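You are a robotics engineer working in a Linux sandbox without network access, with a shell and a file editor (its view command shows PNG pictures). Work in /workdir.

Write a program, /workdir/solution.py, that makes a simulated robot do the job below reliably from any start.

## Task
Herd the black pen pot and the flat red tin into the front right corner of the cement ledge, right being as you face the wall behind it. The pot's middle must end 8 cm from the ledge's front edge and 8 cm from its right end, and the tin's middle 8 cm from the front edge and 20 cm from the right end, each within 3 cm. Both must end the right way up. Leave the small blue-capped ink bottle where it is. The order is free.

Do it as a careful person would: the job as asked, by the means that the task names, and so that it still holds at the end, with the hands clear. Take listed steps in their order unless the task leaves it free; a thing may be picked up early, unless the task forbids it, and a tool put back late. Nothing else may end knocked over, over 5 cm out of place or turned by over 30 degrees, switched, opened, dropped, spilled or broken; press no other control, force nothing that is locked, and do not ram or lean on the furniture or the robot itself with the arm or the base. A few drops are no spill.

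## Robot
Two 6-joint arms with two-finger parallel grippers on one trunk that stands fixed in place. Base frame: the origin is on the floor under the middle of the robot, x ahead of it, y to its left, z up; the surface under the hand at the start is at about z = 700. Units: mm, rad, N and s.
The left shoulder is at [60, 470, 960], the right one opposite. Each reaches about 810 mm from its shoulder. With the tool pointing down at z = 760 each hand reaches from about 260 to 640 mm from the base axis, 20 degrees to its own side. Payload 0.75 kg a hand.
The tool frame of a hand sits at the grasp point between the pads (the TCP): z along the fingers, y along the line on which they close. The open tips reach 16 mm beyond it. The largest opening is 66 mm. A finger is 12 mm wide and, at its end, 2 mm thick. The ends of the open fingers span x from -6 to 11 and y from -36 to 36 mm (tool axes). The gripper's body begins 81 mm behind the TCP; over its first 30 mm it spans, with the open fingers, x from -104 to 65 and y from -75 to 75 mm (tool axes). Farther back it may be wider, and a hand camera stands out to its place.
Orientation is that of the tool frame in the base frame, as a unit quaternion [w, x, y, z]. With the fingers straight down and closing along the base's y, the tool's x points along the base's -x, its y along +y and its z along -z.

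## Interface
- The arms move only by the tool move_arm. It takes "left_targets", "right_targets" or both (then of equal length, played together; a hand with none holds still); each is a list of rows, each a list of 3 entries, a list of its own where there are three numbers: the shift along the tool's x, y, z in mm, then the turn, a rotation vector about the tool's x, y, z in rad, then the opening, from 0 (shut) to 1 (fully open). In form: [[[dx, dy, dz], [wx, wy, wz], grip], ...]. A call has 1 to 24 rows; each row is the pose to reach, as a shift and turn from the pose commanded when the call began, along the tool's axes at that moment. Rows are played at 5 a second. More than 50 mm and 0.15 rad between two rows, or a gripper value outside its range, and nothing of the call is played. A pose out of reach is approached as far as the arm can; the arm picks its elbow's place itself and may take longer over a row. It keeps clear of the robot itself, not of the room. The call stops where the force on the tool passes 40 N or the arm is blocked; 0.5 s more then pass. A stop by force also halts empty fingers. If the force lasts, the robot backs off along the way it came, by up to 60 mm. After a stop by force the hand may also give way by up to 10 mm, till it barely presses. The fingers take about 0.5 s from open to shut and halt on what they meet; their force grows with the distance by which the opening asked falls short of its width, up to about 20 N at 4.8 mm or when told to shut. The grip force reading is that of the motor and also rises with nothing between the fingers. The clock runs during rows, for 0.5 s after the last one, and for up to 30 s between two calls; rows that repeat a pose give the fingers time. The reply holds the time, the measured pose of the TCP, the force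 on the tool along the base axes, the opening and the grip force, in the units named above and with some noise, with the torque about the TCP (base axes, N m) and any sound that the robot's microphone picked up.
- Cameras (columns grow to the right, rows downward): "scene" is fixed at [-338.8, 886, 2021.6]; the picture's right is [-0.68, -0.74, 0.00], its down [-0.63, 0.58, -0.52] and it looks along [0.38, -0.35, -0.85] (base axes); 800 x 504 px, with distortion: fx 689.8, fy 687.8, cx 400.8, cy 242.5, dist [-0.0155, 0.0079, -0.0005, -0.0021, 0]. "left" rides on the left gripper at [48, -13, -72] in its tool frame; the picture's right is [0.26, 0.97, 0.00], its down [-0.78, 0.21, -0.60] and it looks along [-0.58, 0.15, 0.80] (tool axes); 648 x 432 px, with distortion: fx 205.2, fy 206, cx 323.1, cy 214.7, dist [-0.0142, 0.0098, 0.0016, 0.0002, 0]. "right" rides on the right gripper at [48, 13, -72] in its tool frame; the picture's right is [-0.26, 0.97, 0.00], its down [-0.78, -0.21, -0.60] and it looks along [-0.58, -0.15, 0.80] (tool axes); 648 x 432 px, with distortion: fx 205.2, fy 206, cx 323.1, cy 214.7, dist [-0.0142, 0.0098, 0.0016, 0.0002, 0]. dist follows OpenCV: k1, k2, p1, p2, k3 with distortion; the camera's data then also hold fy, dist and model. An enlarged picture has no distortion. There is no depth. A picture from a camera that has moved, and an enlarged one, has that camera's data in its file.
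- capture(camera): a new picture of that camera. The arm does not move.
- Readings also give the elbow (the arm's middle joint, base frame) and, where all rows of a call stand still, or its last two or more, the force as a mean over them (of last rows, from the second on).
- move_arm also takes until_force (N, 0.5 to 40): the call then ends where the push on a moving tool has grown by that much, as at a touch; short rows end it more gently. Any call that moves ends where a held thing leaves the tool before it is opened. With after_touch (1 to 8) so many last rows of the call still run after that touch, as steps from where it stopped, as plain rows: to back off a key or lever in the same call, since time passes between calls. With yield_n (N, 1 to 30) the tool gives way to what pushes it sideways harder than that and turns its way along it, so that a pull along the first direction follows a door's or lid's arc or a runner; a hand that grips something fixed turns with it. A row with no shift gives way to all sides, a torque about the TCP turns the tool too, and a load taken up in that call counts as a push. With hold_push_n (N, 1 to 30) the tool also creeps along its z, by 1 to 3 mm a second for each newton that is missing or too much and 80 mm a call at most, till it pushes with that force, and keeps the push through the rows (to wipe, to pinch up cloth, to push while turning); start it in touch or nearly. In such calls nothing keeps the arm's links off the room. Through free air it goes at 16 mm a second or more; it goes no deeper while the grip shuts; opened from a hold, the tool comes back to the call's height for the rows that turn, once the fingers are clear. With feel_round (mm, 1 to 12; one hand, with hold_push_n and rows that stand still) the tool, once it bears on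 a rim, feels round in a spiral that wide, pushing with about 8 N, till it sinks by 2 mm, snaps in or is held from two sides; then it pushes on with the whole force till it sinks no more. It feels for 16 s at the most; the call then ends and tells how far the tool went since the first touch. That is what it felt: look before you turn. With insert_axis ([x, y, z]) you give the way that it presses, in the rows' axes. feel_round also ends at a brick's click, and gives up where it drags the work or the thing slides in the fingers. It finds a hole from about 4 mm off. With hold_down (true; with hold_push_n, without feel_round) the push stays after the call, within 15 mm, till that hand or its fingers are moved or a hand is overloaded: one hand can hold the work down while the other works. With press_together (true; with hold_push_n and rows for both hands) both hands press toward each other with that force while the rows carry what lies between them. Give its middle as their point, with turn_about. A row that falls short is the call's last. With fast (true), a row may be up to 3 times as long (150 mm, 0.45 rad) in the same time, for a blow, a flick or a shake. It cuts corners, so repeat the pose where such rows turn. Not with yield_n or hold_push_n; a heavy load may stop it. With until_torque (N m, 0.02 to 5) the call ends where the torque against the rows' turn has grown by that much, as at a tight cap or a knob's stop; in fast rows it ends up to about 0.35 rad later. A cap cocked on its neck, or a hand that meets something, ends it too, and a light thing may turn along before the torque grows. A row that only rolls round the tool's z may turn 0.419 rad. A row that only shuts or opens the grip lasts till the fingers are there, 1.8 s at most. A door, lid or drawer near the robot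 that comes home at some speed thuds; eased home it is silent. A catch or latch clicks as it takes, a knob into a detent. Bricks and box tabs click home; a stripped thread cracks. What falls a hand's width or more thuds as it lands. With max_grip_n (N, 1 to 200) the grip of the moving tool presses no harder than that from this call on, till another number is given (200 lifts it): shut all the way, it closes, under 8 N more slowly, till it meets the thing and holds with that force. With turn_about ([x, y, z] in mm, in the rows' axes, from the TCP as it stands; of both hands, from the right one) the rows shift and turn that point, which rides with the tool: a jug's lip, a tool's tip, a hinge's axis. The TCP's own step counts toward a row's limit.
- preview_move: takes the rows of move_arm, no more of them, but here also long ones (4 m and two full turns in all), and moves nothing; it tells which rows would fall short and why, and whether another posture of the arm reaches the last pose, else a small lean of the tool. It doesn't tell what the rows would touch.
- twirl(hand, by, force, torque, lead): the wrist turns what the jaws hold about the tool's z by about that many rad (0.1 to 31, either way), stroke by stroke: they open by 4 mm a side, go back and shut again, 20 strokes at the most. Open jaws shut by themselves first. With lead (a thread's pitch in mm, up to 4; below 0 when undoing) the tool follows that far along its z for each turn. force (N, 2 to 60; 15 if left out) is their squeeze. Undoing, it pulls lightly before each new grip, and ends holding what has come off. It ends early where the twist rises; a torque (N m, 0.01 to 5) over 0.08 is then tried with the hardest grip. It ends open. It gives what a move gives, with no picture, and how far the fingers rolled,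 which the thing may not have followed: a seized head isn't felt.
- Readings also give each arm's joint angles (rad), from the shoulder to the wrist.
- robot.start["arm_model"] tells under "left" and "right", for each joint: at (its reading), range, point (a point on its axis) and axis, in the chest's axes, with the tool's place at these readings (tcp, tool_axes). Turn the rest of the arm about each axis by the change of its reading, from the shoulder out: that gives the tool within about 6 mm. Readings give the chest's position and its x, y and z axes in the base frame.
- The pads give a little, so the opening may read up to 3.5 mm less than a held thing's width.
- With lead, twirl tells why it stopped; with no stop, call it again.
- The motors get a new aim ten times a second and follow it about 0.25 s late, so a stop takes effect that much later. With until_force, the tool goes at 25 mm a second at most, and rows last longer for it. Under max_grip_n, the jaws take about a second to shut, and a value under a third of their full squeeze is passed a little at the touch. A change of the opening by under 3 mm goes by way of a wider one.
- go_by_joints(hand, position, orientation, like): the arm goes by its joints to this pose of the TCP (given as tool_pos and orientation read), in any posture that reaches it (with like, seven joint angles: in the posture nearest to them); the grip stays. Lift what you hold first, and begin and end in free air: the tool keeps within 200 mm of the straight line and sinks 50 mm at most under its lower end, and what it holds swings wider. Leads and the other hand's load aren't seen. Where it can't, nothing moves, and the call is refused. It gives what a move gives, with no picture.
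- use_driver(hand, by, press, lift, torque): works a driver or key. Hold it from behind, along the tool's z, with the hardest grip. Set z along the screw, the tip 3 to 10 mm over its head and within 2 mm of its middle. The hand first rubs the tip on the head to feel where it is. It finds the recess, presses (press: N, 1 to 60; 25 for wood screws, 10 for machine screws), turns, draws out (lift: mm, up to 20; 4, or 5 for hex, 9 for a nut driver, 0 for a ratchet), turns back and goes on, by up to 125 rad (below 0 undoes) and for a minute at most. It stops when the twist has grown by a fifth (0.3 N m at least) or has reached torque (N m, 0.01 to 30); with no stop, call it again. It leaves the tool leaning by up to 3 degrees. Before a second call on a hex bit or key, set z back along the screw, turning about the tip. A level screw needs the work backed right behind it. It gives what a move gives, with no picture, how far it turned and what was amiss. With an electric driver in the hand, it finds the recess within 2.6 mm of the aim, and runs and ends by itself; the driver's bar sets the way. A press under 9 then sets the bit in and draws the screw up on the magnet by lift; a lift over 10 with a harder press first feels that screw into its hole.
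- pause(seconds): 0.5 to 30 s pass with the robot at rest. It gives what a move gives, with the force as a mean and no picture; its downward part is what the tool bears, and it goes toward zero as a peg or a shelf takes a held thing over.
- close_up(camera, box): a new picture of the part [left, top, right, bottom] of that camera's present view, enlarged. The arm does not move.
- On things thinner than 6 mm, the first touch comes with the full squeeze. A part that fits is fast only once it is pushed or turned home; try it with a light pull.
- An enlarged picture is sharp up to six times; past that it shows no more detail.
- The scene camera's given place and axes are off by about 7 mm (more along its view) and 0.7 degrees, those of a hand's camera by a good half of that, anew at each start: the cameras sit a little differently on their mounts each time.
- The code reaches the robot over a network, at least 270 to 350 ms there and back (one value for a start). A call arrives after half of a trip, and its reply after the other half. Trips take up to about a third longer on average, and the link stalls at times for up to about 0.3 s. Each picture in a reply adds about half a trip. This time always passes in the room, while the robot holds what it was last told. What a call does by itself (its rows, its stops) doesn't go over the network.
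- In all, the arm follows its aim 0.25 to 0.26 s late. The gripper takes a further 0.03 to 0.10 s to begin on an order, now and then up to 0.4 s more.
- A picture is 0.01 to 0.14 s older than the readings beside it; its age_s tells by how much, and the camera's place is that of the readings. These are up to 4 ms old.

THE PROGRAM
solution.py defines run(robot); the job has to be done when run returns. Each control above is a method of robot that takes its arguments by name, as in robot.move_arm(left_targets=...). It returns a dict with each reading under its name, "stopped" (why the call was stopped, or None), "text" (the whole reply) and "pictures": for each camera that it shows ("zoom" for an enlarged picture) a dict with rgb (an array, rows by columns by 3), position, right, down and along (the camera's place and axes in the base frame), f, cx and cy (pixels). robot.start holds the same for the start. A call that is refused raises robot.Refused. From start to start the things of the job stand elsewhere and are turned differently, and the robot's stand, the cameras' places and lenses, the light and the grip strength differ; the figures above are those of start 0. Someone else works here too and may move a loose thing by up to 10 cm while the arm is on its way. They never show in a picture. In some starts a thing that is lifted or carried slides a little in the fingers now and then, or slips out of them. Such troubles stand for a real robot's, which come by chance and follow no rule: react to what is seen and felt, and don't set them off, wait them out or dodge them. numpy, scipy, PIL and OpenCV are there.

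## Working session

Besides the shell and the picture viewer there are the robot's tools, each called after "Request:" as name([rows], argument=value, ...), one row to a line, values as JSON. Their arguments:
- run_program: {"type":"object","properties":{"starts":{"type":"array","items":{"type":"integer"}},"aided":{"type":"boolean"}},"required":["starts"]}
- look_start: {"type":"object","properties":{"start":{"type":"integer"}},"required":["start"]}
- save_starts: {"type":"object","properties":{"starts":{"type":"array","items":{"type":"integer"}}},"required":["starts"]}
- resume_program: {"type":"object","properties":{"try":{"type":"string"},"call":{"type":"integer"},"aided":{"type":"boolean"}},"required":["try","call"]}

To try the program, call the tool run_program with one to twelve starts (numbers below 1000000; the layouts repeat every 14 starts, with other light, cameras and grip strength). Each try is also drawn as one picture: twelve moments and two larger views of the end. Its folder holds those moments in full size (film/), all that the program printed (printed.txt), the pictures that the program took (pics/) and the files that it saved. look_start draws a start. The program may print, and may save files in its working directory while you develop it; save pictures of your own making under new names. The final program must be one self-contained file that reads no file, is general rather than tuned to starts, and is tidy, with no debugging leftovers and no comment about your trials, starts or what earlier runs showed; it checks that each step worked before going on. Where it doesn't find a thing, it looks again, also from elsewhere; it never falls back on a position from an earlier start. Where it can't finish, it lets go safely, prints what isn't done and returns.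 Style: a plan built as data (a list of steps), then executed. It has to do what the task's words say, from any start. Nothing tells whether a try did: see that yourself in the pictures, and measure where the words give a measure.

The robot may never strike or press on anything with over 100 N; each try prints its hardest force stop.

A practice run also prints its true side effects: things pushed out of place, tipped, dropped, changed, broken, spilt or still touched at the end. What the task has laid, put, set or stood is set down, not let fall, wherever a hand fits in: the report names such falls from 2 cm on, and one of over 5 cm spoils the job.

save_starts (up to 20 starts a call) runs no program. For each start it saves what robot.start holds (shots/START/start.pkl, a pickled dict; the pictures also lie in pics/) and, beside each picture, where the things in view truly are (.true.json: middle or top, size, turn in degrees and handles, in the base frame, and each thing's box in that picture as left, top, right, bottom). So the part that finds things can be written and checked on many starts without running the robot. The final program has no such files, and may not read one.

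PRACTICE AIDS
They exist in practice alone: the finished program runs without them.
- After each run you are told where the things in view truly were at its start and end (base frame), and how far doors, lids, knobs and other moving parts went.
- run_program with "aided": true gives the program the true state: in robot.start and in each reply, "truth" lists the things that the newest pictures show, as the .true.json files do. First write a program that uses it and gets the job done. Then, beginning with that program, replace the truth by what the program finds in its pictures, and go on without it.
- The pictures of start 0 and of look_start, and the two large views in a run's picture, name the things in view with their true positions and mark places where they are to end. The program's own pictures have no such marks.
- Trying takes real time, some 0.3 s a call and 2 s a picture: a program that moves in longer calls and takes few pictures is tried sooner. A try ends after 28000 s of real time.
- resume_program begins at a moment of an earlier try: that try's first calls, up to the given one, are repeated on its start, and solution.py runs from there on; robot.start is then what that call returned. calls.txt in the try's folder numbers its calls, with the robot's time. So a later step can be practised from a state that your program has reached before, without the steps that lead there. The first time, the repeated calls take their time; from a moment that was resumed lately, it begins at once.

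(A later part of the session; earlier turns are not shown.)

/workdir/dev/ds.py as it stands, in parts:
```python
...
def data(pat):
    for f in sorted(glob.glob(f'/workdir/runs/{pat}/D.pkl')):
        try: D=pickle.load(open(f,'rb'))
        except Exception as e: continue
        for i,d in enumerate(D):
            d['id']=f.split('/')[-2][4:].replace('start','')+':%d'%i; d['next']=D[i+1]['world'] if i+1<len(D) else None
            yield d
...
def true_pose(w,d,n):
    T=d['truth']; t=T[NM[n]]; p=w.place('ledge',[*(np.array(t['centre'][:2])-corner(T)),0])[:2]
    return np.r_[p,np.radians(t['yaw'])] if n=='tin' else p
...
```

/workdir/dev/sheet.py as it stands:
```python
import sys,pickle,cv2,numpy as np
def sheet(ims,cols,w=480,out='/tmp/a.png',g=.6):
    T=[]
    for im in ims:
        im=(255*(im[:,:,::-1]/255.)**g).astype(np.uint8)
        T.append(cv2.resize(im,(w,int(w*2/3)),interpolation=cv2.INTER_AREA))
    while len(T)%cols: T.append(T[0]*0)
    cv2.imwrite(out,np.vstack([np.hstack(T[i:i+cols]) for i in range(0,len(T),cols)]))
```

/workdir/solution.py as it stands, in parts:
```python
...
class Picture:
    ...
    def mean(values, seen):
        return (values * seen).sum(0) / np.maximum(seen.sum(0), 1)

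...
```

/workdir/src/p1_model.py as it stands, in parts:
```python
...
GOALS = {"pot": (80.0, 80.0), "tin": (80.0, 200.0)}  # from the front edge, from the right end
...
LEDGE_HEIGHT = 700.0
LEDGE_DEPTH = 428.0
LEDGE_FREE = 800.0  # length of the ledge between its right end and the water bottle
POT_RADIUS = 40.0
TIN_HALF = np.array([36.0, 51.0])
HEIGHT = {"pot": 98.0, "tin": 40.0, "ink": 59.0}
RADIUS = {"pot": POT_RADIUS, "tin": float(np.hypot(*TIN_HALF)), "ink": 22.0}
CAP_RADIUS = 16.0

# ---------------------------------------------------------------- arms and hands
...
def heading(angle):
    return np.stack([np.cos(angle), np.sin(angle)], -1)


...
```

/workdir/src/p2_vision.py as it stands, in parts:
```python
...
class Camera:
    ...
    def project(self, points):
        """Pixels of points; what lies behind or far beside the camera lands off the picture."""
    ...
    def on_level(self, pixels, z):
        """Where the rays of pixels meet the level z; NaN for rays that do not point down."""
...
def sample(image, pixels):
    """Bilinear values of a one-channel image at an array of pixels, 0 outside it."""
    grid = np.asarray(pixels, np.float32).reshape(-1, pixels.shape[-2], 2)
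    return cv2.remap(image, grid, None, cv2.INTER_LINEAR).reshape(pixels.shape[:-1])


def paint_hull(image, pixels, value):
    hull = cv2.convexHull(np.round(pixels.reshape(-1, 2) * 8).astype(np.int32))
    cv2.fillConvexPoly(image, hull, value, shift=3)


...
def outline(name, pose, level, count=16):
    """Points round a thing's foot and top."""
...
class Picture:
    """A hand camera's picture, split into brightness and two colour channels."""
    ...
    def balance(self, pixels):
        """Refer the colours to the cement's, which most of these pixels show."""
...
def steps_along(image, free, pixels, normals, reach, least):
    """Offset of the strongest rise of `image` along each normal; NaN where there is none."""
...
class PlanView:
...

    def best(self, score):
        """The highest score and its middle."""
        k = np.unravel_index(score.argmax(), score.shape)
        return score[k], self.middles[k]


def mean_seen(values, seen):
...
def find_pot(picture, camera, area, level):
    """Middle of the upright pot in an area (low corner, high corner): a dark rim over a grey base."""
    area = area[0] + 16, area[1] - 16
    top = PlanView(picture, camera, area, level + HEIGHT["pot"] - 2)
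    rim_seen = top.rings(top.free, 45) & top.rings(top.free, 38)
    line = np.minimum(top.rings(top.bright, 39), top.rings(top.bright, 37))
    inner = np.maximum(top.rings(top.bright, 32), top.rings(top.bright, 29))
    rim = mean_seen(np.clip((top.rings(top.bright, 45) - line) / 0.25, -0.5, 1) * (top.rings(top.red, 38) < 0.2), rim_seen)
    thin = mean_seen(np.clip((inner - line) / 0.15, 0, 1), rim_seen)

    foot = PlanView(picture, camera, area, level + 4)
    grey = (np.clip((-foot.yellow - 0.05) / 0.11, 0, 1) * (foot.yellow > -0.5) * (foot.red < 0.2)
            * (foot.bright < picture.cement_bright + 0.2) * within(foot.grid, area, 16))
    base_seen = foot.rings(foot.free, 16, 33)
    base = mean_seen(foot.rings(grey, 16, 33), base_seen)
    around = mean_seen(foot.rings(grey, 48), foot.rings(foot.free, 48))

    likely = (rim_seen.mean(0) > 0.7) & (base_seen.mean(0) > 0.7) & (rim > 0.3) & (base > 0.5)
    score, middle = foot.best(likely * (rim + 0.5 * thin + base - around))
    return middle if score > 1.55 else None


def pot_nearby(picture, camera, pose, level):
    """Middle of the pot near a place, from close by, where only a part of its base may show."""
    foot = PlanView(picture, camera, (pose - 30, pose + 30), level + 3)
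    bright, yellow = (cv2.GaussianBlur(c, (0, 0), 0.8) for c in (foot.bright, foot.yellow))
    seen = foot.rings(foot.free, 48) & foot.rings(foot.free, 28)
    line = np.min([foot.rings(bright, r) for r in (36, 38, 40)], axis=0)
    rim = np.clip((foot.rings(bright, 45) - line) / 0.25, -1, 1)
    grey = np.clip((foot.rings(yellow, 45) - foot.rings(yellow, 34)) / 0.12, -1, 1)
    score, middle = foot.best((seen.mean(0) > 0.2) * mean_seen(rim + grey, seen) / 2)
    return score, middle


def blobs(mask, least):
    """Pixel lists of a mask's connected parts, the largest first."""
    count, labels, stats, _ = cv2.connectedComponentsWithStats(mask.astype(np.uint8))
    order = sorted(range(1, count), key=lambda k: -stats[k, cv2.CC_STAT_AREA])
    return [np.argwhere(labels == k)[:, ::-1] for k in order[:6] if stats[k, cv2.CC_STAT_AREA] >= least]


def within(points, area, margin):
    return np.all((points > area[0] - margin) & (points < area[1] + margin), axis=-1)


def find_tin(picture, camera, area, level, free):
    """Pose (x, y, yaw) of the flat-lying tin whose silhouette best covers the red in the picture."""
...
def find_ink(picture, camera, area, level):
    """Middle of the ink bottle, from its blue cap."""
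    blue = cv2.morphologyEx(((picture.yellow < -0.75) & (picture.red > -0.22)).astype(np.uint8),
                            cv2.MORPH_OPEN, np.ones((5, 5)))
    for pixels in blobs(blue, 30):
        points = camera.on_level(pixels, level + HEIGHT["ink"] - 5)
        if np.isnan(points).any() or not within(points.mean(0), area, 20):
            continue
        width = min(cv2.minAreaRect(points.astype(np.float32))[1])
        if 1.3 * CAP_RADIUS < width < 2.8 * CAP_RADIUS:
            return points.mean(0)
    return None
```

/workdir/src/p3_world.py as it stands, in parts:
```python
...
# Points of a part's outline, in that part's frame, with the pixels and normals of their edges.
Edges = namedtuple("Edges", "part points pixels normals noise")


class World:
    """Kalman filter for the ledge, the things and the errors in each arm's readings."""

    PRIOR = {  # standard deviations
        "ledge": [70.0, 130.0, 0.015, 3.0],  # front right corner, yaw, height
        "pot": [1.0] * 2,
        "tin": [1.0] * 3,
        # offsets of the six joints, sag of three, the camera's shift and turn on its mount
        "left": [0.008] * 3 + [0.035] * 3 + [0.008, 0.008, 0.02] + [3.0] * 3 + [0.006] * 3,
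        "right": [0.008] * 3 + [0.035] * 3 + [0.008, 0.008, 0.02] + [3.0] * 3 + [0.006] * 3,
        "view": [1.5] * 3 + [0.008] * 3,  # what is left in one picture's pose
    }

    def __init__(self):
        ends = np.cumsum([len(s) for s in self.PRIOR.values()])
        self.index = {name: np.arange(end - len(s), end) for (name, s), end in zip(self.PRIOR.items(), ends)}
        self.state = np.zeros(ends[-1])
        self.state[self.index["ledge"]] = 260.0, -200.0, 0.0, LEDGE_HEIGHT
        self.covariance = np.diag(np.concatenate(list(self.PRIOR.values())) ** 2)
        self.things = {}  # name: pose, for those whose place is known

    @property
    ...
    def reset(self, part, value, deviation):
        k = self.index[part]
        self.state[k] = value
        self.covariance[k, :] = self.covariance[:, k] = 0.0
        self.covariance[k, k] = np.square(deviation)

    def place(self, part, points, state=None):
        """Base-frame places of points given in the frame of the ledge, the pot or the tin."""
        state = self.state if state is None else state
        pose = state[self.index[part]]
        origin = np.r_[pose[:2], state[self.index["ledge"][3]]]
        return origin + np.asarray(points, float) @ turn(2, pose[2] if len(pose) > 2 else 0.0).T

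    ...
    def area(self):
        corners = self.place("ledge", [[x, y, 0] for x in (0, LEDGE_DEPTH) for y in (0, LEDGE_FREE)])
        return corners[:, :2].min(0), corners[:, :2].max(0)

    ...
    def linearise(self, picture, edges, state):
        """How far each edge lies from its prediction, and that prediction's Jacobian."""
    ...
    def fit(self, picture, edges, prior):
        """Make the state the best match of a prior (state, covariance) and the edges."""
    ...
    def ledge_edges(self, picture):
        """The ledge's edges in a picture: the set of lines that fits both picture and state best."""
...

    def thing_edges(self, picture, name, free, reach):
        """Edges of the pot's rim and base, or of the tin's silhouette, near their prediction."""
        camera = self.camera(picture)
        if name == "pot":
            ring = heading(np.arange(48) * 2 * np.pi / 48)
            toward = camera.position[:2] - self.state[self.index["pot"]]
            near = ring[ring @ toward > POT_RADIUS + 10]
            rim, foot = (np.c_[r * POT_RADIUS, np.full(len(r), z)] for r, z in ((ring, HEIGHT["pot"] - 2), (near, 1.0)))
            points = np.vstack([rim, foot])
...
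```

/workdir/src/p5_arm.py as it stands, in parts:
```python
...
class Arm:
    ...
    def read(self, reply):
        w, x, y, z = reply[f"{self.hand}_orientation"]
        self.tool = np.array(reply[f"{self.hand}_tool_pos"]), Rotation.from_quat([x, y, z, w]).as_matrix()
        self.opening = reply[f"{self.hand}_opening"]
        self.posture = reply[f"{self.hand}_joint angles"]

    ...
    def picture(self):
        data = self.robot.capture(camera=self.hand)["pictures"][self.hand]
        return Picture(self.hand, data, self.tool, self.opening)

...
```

View /tmp/a.png

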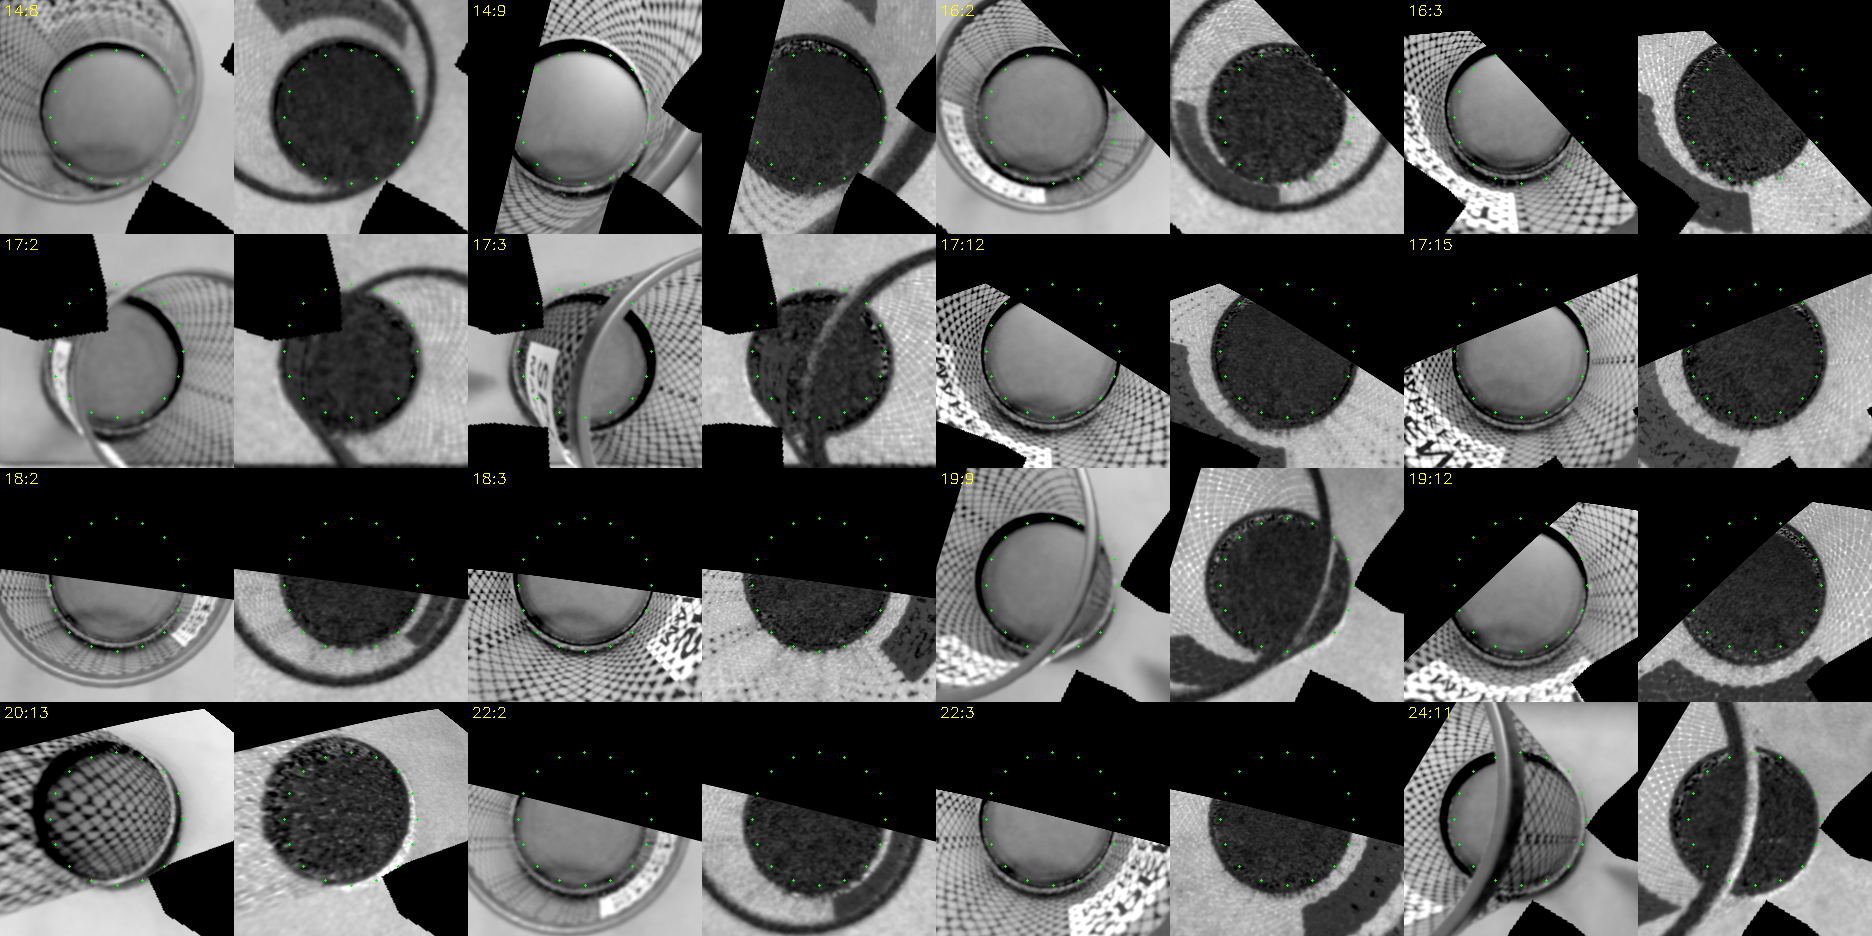

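```bash
cd /workdir
python3 - <<'E'
p='/workdir/src/p2_vision.py'; s=open(p).read()
a=s.index('def pot_nearby'); b=s.index('def blobs'); s=s[:a]+s[b:]
s=s.replace('''
    def best(self, score):
        """The highest score and its middle."""
        k = np.unravel_index(score.argmax(), score.shape)
        return score[k], self.middles[k]
''','')
s=s.replace('''    score, middle = foot.best(likely * (rim + 0.5 * thin + base - around))
    return middle if score > 1.55 else None''','''    score = likely * (rim + 0.5 * thin + base - around)
    return foot.middles.reshape(-1, 2)[score.argmax()] if score.max() > 1.55 else None''')
s=s.replace('''        points = camera.on_level(pixels, level + HEIGHT["ink"] - 5)
        if np.isnan(points).any() or not within(points.mean(0), area, 20):
            continue
''','''        points = camera.on_level(pixels, level + CAP_HEIGHT)
        cut_off = sample(picture.free, pixels[None] + np.array([[[3, 3]], [[3, -3]], [[-3, 3]], [[-3, -3]]])).min() < 0.5
        if cut_off or np.isnan(points).any() or not within(points.mean(0), area, 20):
            continue
''')
open(p,'w').write(s)
p='/workdir/src/p1_model.py'; s=open(p).read(); s=s.replace("CAP_RADIUS = 16.0\n","CAP_RADIUS, CAP_HEIGHT = 16.0, 53.0  # the ink bottle's cap, and the height of its middle\n"); open(p,'w').write(s)

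p='/workdir/src/p3_world.py'; s=open(p).read()
s=s.replace('''        "tin": [1.0] * 3,
''','''        "tin": [1.0] * 3,
        "ink": [1.0] * 2,
''')
s=s.replace('''        self.state = np.zeros(ends[-1])
        self.state[self.index["ledge"]] = 260.0, -200.0, 0.0, LEDGE_HEIGHT
        self.covariance = np.diag(np.concatenate(list(self.PRIOR.values())) ** 2)
        self.things = {}  # name: pose, for those whose place is known
''','''        self.state, self.covariance = np.zeros(ends[-1]), np.zeros((ends[-1], ends[-1]))
        self.known = set()  # the things whose place is known
        self.forget_all()

    def forget_all(self):
        for part, deviations in self.PRIOR.items():
            self.reset(part, LEDGE_GUESS if part == "ledge" else 0.0, deviations)
        self.known.clear()

    @property
    def things(self):
        return {name: self.state[self.index[name]] for name in HEIGHT if name in self.known}
''')
s=s.replace('''"""Base-frame places of points given in the frame of the ledge, the pot or the tin."""''','''"""Base-frame places of points given in the frame of the ledge or of a thing."""''')
a=s.index("    def thing_edges(")
s=s[:a]+'''    def tin_border(self, camera):
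        """Points along the tin's silhouette, and its directions there, in the tin's frame."""
        corners = outline("tin", np.zeros(3), 0.0)
        hull = cv2.convexHull(camera.project(self.place("tin", corners)).astype(np.float32), returnPoints=False)
        starts = corners[hull.ravel()]
        sides = np.roll(starts, -1, 0) - starts
        shares = [np.arange(6, length - 5, 5) / length for length in np.linalg.norm(sides, axis=1)]
        return (np.vstack([a + t[:, None] * d for a, d, t in zip(starts, sides, shares)]),
                np.repeat(sides / 100, [len(t) for t in shares], 0))

    def thing_edges(self, picture, name, free, reach):
        """Edges of the pot's rim and base, or of the tin's silhouette, near their prediction."""
        camera = self.camera(picture)
        if name == "pot":
            toward = camera.position[:2] - self.state[self.index["pot"]]
            near = RING[RING @ toward > POT_RADIUS + 10]
            rim, foot = (np.c_[r * POT_RADIUS, np.full(len(r), z)] for r, z in ((RING, HEIGHT["pot"] - 2), (near, 1.0)))
            points = np.vstack([rim, foot])
            tangents = np.c_[-points[:, 1], points[:, 0], np.zeros(len(points))] / POT_RADIUS
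            image, least = picture.bright, 0.04
        else:
            points, tangents = self.tin_border(camera)
            image, least = -np.tanh(picture.red), 0.03
        pixels = camera.project(self.place(name, points))
        normals = (camera.project(self.place(name, points + tangents)) - pixels) @ [[0, 1], [-1, 0]]
        normals /= np.linalg.norm(normals, axis=1, keepdims=True)
        middles = points * [0, 0, 1] if name == "pot" else np.array([[0, 0, HEIGHT["tin"] / 2]])
        normals *= np.sign(((pixels - camera.project(self.place(name, middles))) * normals).sum(1, keepdims=True))
        hits = steps_along(image, free, pixels, normals, reach, least)
        seen = ~np.isnan(hits)
        if seen.sum() < 10:
            return []
        return [Edges(name, points[seen], (pixels + hits[:, None] * normals)[seen], normals[seen], 4.0)]

    def observe(self, picture, least_edges=0):
        """Take in a picture, unless it shows too few of the ledge's edges.

        Returns the names of the things found and the count of the ledge's edges.
        """
        self.reset("view", 0.0, self.PRIOR["view"])
        inner = np.mgrid[60:LEDGE_DEPTH - 60:15, 90:LEDGE_FREE - 200:15, 0:1].reshape(3, -1).T
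        if not picture.balance(self.camera(picture).project(self.place("ledge", inner))):
            return set(), 0
        prior = self.state.copy(), self.covariance.copy()
        for _ in range(2):
            edges = self.ledge_edges(picture)
            self.fit(picture, edges, prior)
        if len(edges) < least_edges:
            self.state, self.covariance = prior
            return set(), len(edges)

        camera, free = self.camera(picture), {"pot": picture.free, "tin": picture.free.copy()}
        poses = {"pot": find_pot(picture, camera, self.area(), self.level),
                 "ink": find_ink(picture, camera, self.area(), self.level)}
        pot = self.things.get("pot") if poses["pot"] is None else poses["pot"]
        if pot is not None:
            paint_hull(free["tin"], camera.project(outline("pot", pot, self.level)), 0.0)
        poses["tin"] = find_tin(picture, camera, self.area(), self.level, free["tin"])
        found = {name for name, pose in poses.items() if pose is not None}

        # The ink bottle is a landmark as long as it has not moved; the others are measured afresh.
        afresh, cap = set(found), []
        if "ink" in found:
            pixel = camera.project([*poses["ink"], self.level + CAP_HEIGHT])
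            cap = [Edges("ink", np.tile([0, 0, CAP_HEIGHT], (2, 1)), np.tile(pixel, (2, 1)), np.eye(2), 1.5)]
            miss, jacobian = self.linearise(picture, cap, self.state)
            if "ink" in self.known and miss @ np.linalg.solve(jacobian @ self.covariance @ jacobian.T + np.eye(2), miss) < 16:
                afresh.remove("ink")
        for name in afresh:
            k = self.index[name]
            self.state[k] = prior[0][k] = poses[name]
            prior[1][k, :] = prior[1][:, k] = 0.0
            prior[1][k, k] = np.square([40.0, 40.0, 0.3][:len(k)])
        for reach in (5, 3) if found else ():
            borders = [e for name in GOALS if name in found for e in self.thing_edges(picture, name, free[name], reach)]
            self.fit(picture, edges + cap + borders, prior)
        self.known |= found
        return found, len(edges)

    def offset(self, picture, name):
        """From close by, where only a part of a thing shows: its offset from its known place, or None if it is gone."""
        self.reset("view", 0.0, self.PRIOR["view"])
        camera = self.camera(picture)
        if name == "pot":
            points, half, image = np.c_[RING * POT_RADIUS, np.full(len(RING), 7.0)], POT_RADIUS, -picture.yellow
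        else:
            points, half, image = self.tin_border(camera)[0], TIN_HALF, picture.red
        offsets = np.mgrid[-24:25:1.5, -24:25:1.5, 0:1].reshape(3, -1).T
        pixels = np.array([camera.project(self.place(name, points * np.r_[np.ones(2) + grow / half, 1]) + offsets[:, None])
                           for grow in (-2.0, -4.5, 2.0, 4.5)])
        seen = sample(picture.free, pixels).min(0) > 0.99
        values = sample(cv2.GaussianBlur(image, (0, 0), 1.0), pixels)
        contrast = np.clip((values[:2] - values[2:]) / 0.2, -1, 1).mean(0)
        distance = np.linalg.norm(offsets, axis=1)
        if seen[distance.argmin()].sum() < 8:
            return np.zeros(3)
        score = (contrast * seen).sum(1) / np.maximum(seen.sum(1), 8) - 0.0004 * distance**2
        self.dbg = round(score.max(), 2), seen[distance.argmin()].sum(), offsets[score.argmax()][:2]
        return offsets[score.argmax()] if score.max() > 0.4 else None


'''
s=s.replace('''Edges = namedtuple("Edges", "part points pixels normals noise")
''','''Edges = namedtuple("Edges", "part points pixels normals noise")
RING = heading(np.arange(48) * 2 * np.pi / 48)
LEDGE_GUESS = 260.0, -200.0, 0.0, LEDGE_HEIGHT  # only roughly, as a first guess for the search for its edges
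''')
open(p,'w').write(s)
E
cat >> dev/ds.py <<'E'
def mk(d):
    import copy
    w=World(); W=copy.deepcopy(d['world'])
    if 'things' in W:
        for part,k in W['index'].items():
            w.state[w.index[part]]=W['state'][k]
            for p2,k2 in W['index'].items(): w.covariance[np.ix_(w.index[part],w.index[p2])]=W['covariance'][np.ix_(k,k2)]
        for n,pose in W['things'].items(): w.state[w.index[n]]=pose; w.known.add(n)
    else: w.__dict__.update(W)
    return w,Picture(d['h'],d['pic'],d['tool'],d['opening'])
E
cat > dev/nt.py <<'E'
exec(open('/workdir/dev/ds.py').read())
N={'pot':[],'tin':[]};M={'pot':[],'tin':[]}
rng=np.random.default_rng(0)
for d in data(sys.argv[1]):
    if d['tag']=='look': continue
    n=d['thing']; w,p=mk(d); e=w.things[n].copy(); t=true_pose(w,d,n); w.dbg=None; o=w.offset(p,n)
    if w.dbg is None: print('blind',d['id'],n); continue
    if np.linalg.norm((t-e)[:2])>15: print('moved',d['id'],w.dbg); continue
    N[n].append([w.dbg[0],w.dbg[1],np.linalg.norm(w.dbg[2])])
    if w.dbg[0]<.6 or N[n][-1][2]>7: print('near',d['id'],n,w.dbg,(t-e)[:2].round())
    for k in range(6):
        r=rng.uniform(20,100); w.state[w.index[n][:2]]=e[:2]+heading(rng.uniform(0,6.28))*r; w.dbg=None; o=w.offset(p,n)
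        if w.dbg is None: M[n].append((-1,r))
        elif np.linalg.norm(w.dbg[2])<14: M[n].append((w.dbg[0],r))
P=[0,5,25,50,75,95,100]
for n in N: print(n,np.percentile(N[n],P,axis=0).round(2).T); m=np.array(M[n]); m=m[m[:,0].argsort()]; print(len(N[n])*6,(m[:,0]==-1).sum(),m[-12:].round(2).T)
E
python3 dev/nt.py '01[34]_*'
```

```text
moved 14:5 (np.float64(-0.04), np.int64(48), array([4.5, 1.5]))
moved 14:6 (np.float64(0.0), np.int64(35), array([-4.5, -3. ]))
near 14:8 pot (np.float64(0.43), np.int64(47), array([-6., -6.])) [-5. -1.]
near 14:9 pot (np.float64(0.4), np.int64(35), array([-1.5,  1.5])) [-5. -1.]
near 14:11 pot (np.float64(0.44), np.int64(47), array([-3., -3.])) [-1.  1.]
near 14:12 pot (np.float64(0.36), np.int64(47), array([-3. ,  1.5])) [-1.  1.]
near 14:14 tin (np.float64(0.81), np.int64(70), array([ -6., -12.])) [-2. -5.]
near 14:15 tin (np.float64(0.74), np.int64(43), array([-6. , -7.5])) [-2. -5.]
near 14:21 tin (np.float64(0.74), np.int64(40), array([-7.5, -4.5])) [-0. -2.]
near 15:7 tin (np.float64(0.83), np.int64(66), array([  7.5, -12. ])) [-1. -0.]
near 15:8 tin (np.float64(0.9), np.int64(34), array([ 6., -9.])) [-1. -0.]
near 16:3 pot (np.float64(0.79), np.int64(29), array([-3. , -7.5])) [1. 0.]
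near 16:8 pot (np.float64(0.73), np.int64(48), array([-7.5,  1.5])) [5. 6.]
blind 16:10 tin
near 17:2 pot (np.float64(0.59), np.int64(39), array([ 7.5, -1.5])) [2. 0.]
near 17:3 pot (np.float64(0.48), np.int64(43), array([4.5, 1.5])) [2. 0.]
near 17:11 pot (np.float64(0.59), np.int64(37), array([ 3. , -1.5])) [-2.  1.]
blind 17:19 tin
near 19:5 pot (np.float64(0.58), np.int64(36), array([0. , 4.5])) [1. 5.]
near 19:8 pot (np.float64(0.52), np.int64(46), array([ 0., -3.])) [-1.  1.]
near 19:9 pot (np.float64(0.47), np.int64(46), array([ 1.5, -6. ])) [-1.  1.]
near 19:11 pot (np.float64(0.5), np.int64(36), array([3. , 1.5])) [0. 2.]
near 19:12 pot (np.float64(0.61), np.int64(28), array([ 9. , -1.5])) [0. 2.]
near 19:19 tin (np.float64(0.81), np.int64(35), array([-7.5, -1.5])) [2. 3.]
near 20:13 pot (np.float64(0.59), np.int64(45), array([-4.5, -3. ])) [1. 3.]
moved 21:7 (np.float64(0.0), np.int64(48), array([ 0. , -1.5]))
moved 21:8 (np.float64(-0.0), np.int64(46), array([-1.5, -3. ]))
near 21:10 pot (np.float64(0.57), np.int64(48), array([-3., -3.])) [-1.  1.]
near 21:11 pot (np.float64(0.46), np.int64(46), array([-3. , -1.5])) [-1.  1.]
near 21:13 pot (np.float64(0.55), np.int64(48), array([-3. , -1.5])) [0. 1.]
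near 21:14 pot (np.float64(0.45), np.int64(48), array([-3. , -1.5])) [0. 1.]
near 21:16 pot (np.float64(0.55), np.int64(48), array([-1.5, -3. ])) [1. 1.]
near 21:17 pot (np.float64(0.44), np.int64(48), array([ 1.5, -3. ])) [1. 1.]
near 22:11 tin (np.float64(0.91), np.int64(44), array([-7.5, -9. ])) [0. 3.]
near 22:12 tin (np.float64(0.94), np.int64(25), array([-3. , -7.5])) [0. 3.]
near 22:15 tin (np.float64(0.98), np.int64(40), array([-6. , -4.5])) [1. 6.]
near 24:7 pot (np.float64(0.55), np.int64(39), array([ 0. , -4.5])) [-2.  1.]
near 24:8 pot (np.float64(0.38), np.int64(44), array([4.5, 0. ])) [-2.  1.]
near 24:10 pot (np.float64(0.59), np.int64(42), array([ 1.5, -3. ])) [-0.  0.]
near 24:11 pot (np.float64(0.41), np.int64(46), array([ 6. , -1.5])) [-0.  0.]
near 25:3 pot (np.float64(0.57), np.int64(48), array([-4.5, -4.5])) [-3. -2.]
near 25:8 tin (np.float64(0.96), np.int64(43), array([-7.5,  3. ])) [-1.  5.]
moved 26:7 (np.float64(-0.02), np.int64(48), array([1.5, 6. ]))
moved 26:8 (np.float64(-0.01), np.int64(48), array([1.5, 0. ]))
near 26:14 pot (np.float64(0.52), np.int64(46), array([-1.5,  1.5])) [-2.  3.]
near 26:20 pot (np.float64(0.45), np.int64(17), array([-1.5, -3. ])) [ 1. -1.]
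near 27:13 tin (np.float64(0.82), np.int64(39), array([-3. ,  7.5])) [1. 4.]
pot [[ 0.36  0.41  0.54  0.62  0.73  0.83  0.92]
 [16.   17.   28.75 38.   46.   48.   48.  ]
 [ 0.    1.5   2.12  3.35  5.56  7.67  9.12]]
360 34 [[ 0.23  0.24  0.25  0.25  0.25  0.26  0.26  0.31  0.37  0.4   0.42  0.5 ]
 [39.45 51.33 58.87 34.03 93.01 93.23 88.59 49.34 24.17 22.63 26.67 82.2 ]]
tin [[ 0.69  0.74  0.9   0.94  0.98  1.    1.  ]
 [11.   21.05 34.   42.   55.75 75.9  76.  ]
 [ 0.    0.    3.    3.8   6.18 10.76 14.15]]
372 49 [[ 0.56  0.56  0.57  0.61  0.63  0.65  0.7   0.71  0.75  0.78  0.79  0.86]
 [61.49 33.71 41.59 56.2  35.53 25.22 30.82 47.37 70.33 89.18 25.63 23.45]]
```

```bash
cd /workdir
python3 - <<'E'
p='/workdir/src/p3_world.py'; s=open(p).read()
s=s.replace("np.c_[RING * POT_RADIUS, np.full(len(RING), 7.0)], POT_RADIUS, -picture.yellow","np.c_[RING * (POT_RADIUS + 1), np.full(len(RING), 7.0)], POT_RADIUS, -picture.yellow")
s=s.replace("(values[:2] - values[2:]) / 0.2, -1, 1)","(values[:2] - values[2:]) / 0.12, -1, 1)")
s=s.replace("self.dbg = round(score.max(), 2), seen[distance.argmin()].sum(), offsets[score.argmax()][:2]","self.dbg = round(float(score.max()), 2), int(seen[distance.argmin()].sum()), offsets[score.argmax()][:2].tolist()")
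open(p,'w').write(s)
E
python3 dev/nt.py '01[34]_*' | grep -v "tin ("
```

```text
moved 14:5 (-0.06, 47, [4.5, 1.5])
moved 14:6 (0.01, 34, [-3.0, -6.0])
near 14:9 pot (0.58, 35, [1.5, -1.5]) [-5. -1.]
near 14:12 pot (0.56, 46, [-1.5, -3.0]) [-1.  1.]
near 16:8 pot (0.9, 48, [-7.5, 1.5]) [5. 6.]
blind 16:10 tin
blind 17:19 tin
near 19:12 pot (0.82, 28, [7.5, 0.0]) [0. 2.]
moved 21:7 (0.0, 48, [0.0, 0.0])
moved 21:8 (-0.01, 44, [-6.0, -1.5])
near 24:8 pot (0.56, 44, [1.5, -3.0]) [-2.  1.]
moved 26:7 (-0.02, 48, [0.0, 7.5])
moved 26:8 (0.0, 44, [-3.0, -16.5])
pot [[ 0.56  0.66  0.82  0.89  0.95  0.99  1.  ]
 [17.   17.   28.75 37.   46.   48.   48.  ]
 [ 1.5   1.5   2.12  3.35  4.91  6.71  7.65]]
360 33 [[ 0.3   0.3   0.31  0.32  0.32  0.34  0.35  0.36  0.38  0.52  0.54  0.63]
 [34.03 58.87 65.46 38.76 47.28 44.98 49.34 93.01 88.59 22.63 26.67 82.2 ]]
tin [[ 0.66  0.79  0.93  0.97  0.98  1.    1.  ]
 [11.   21.05 34.   42.   55.75 75.9  76.  ]
 [ 0.    0.    2.12  3.35  5.85  9.56 13.42]]
372 49 [[ 0.63  0.67  0.67  0.68  0.69  0.73  0.79  0.82  0.87  0.89  0.89  0.89]
 [43.9  41.59 61.49 65.63 25.22 30.82 47.37 70.33 89.18 20.31 23.45 25.63]]
```

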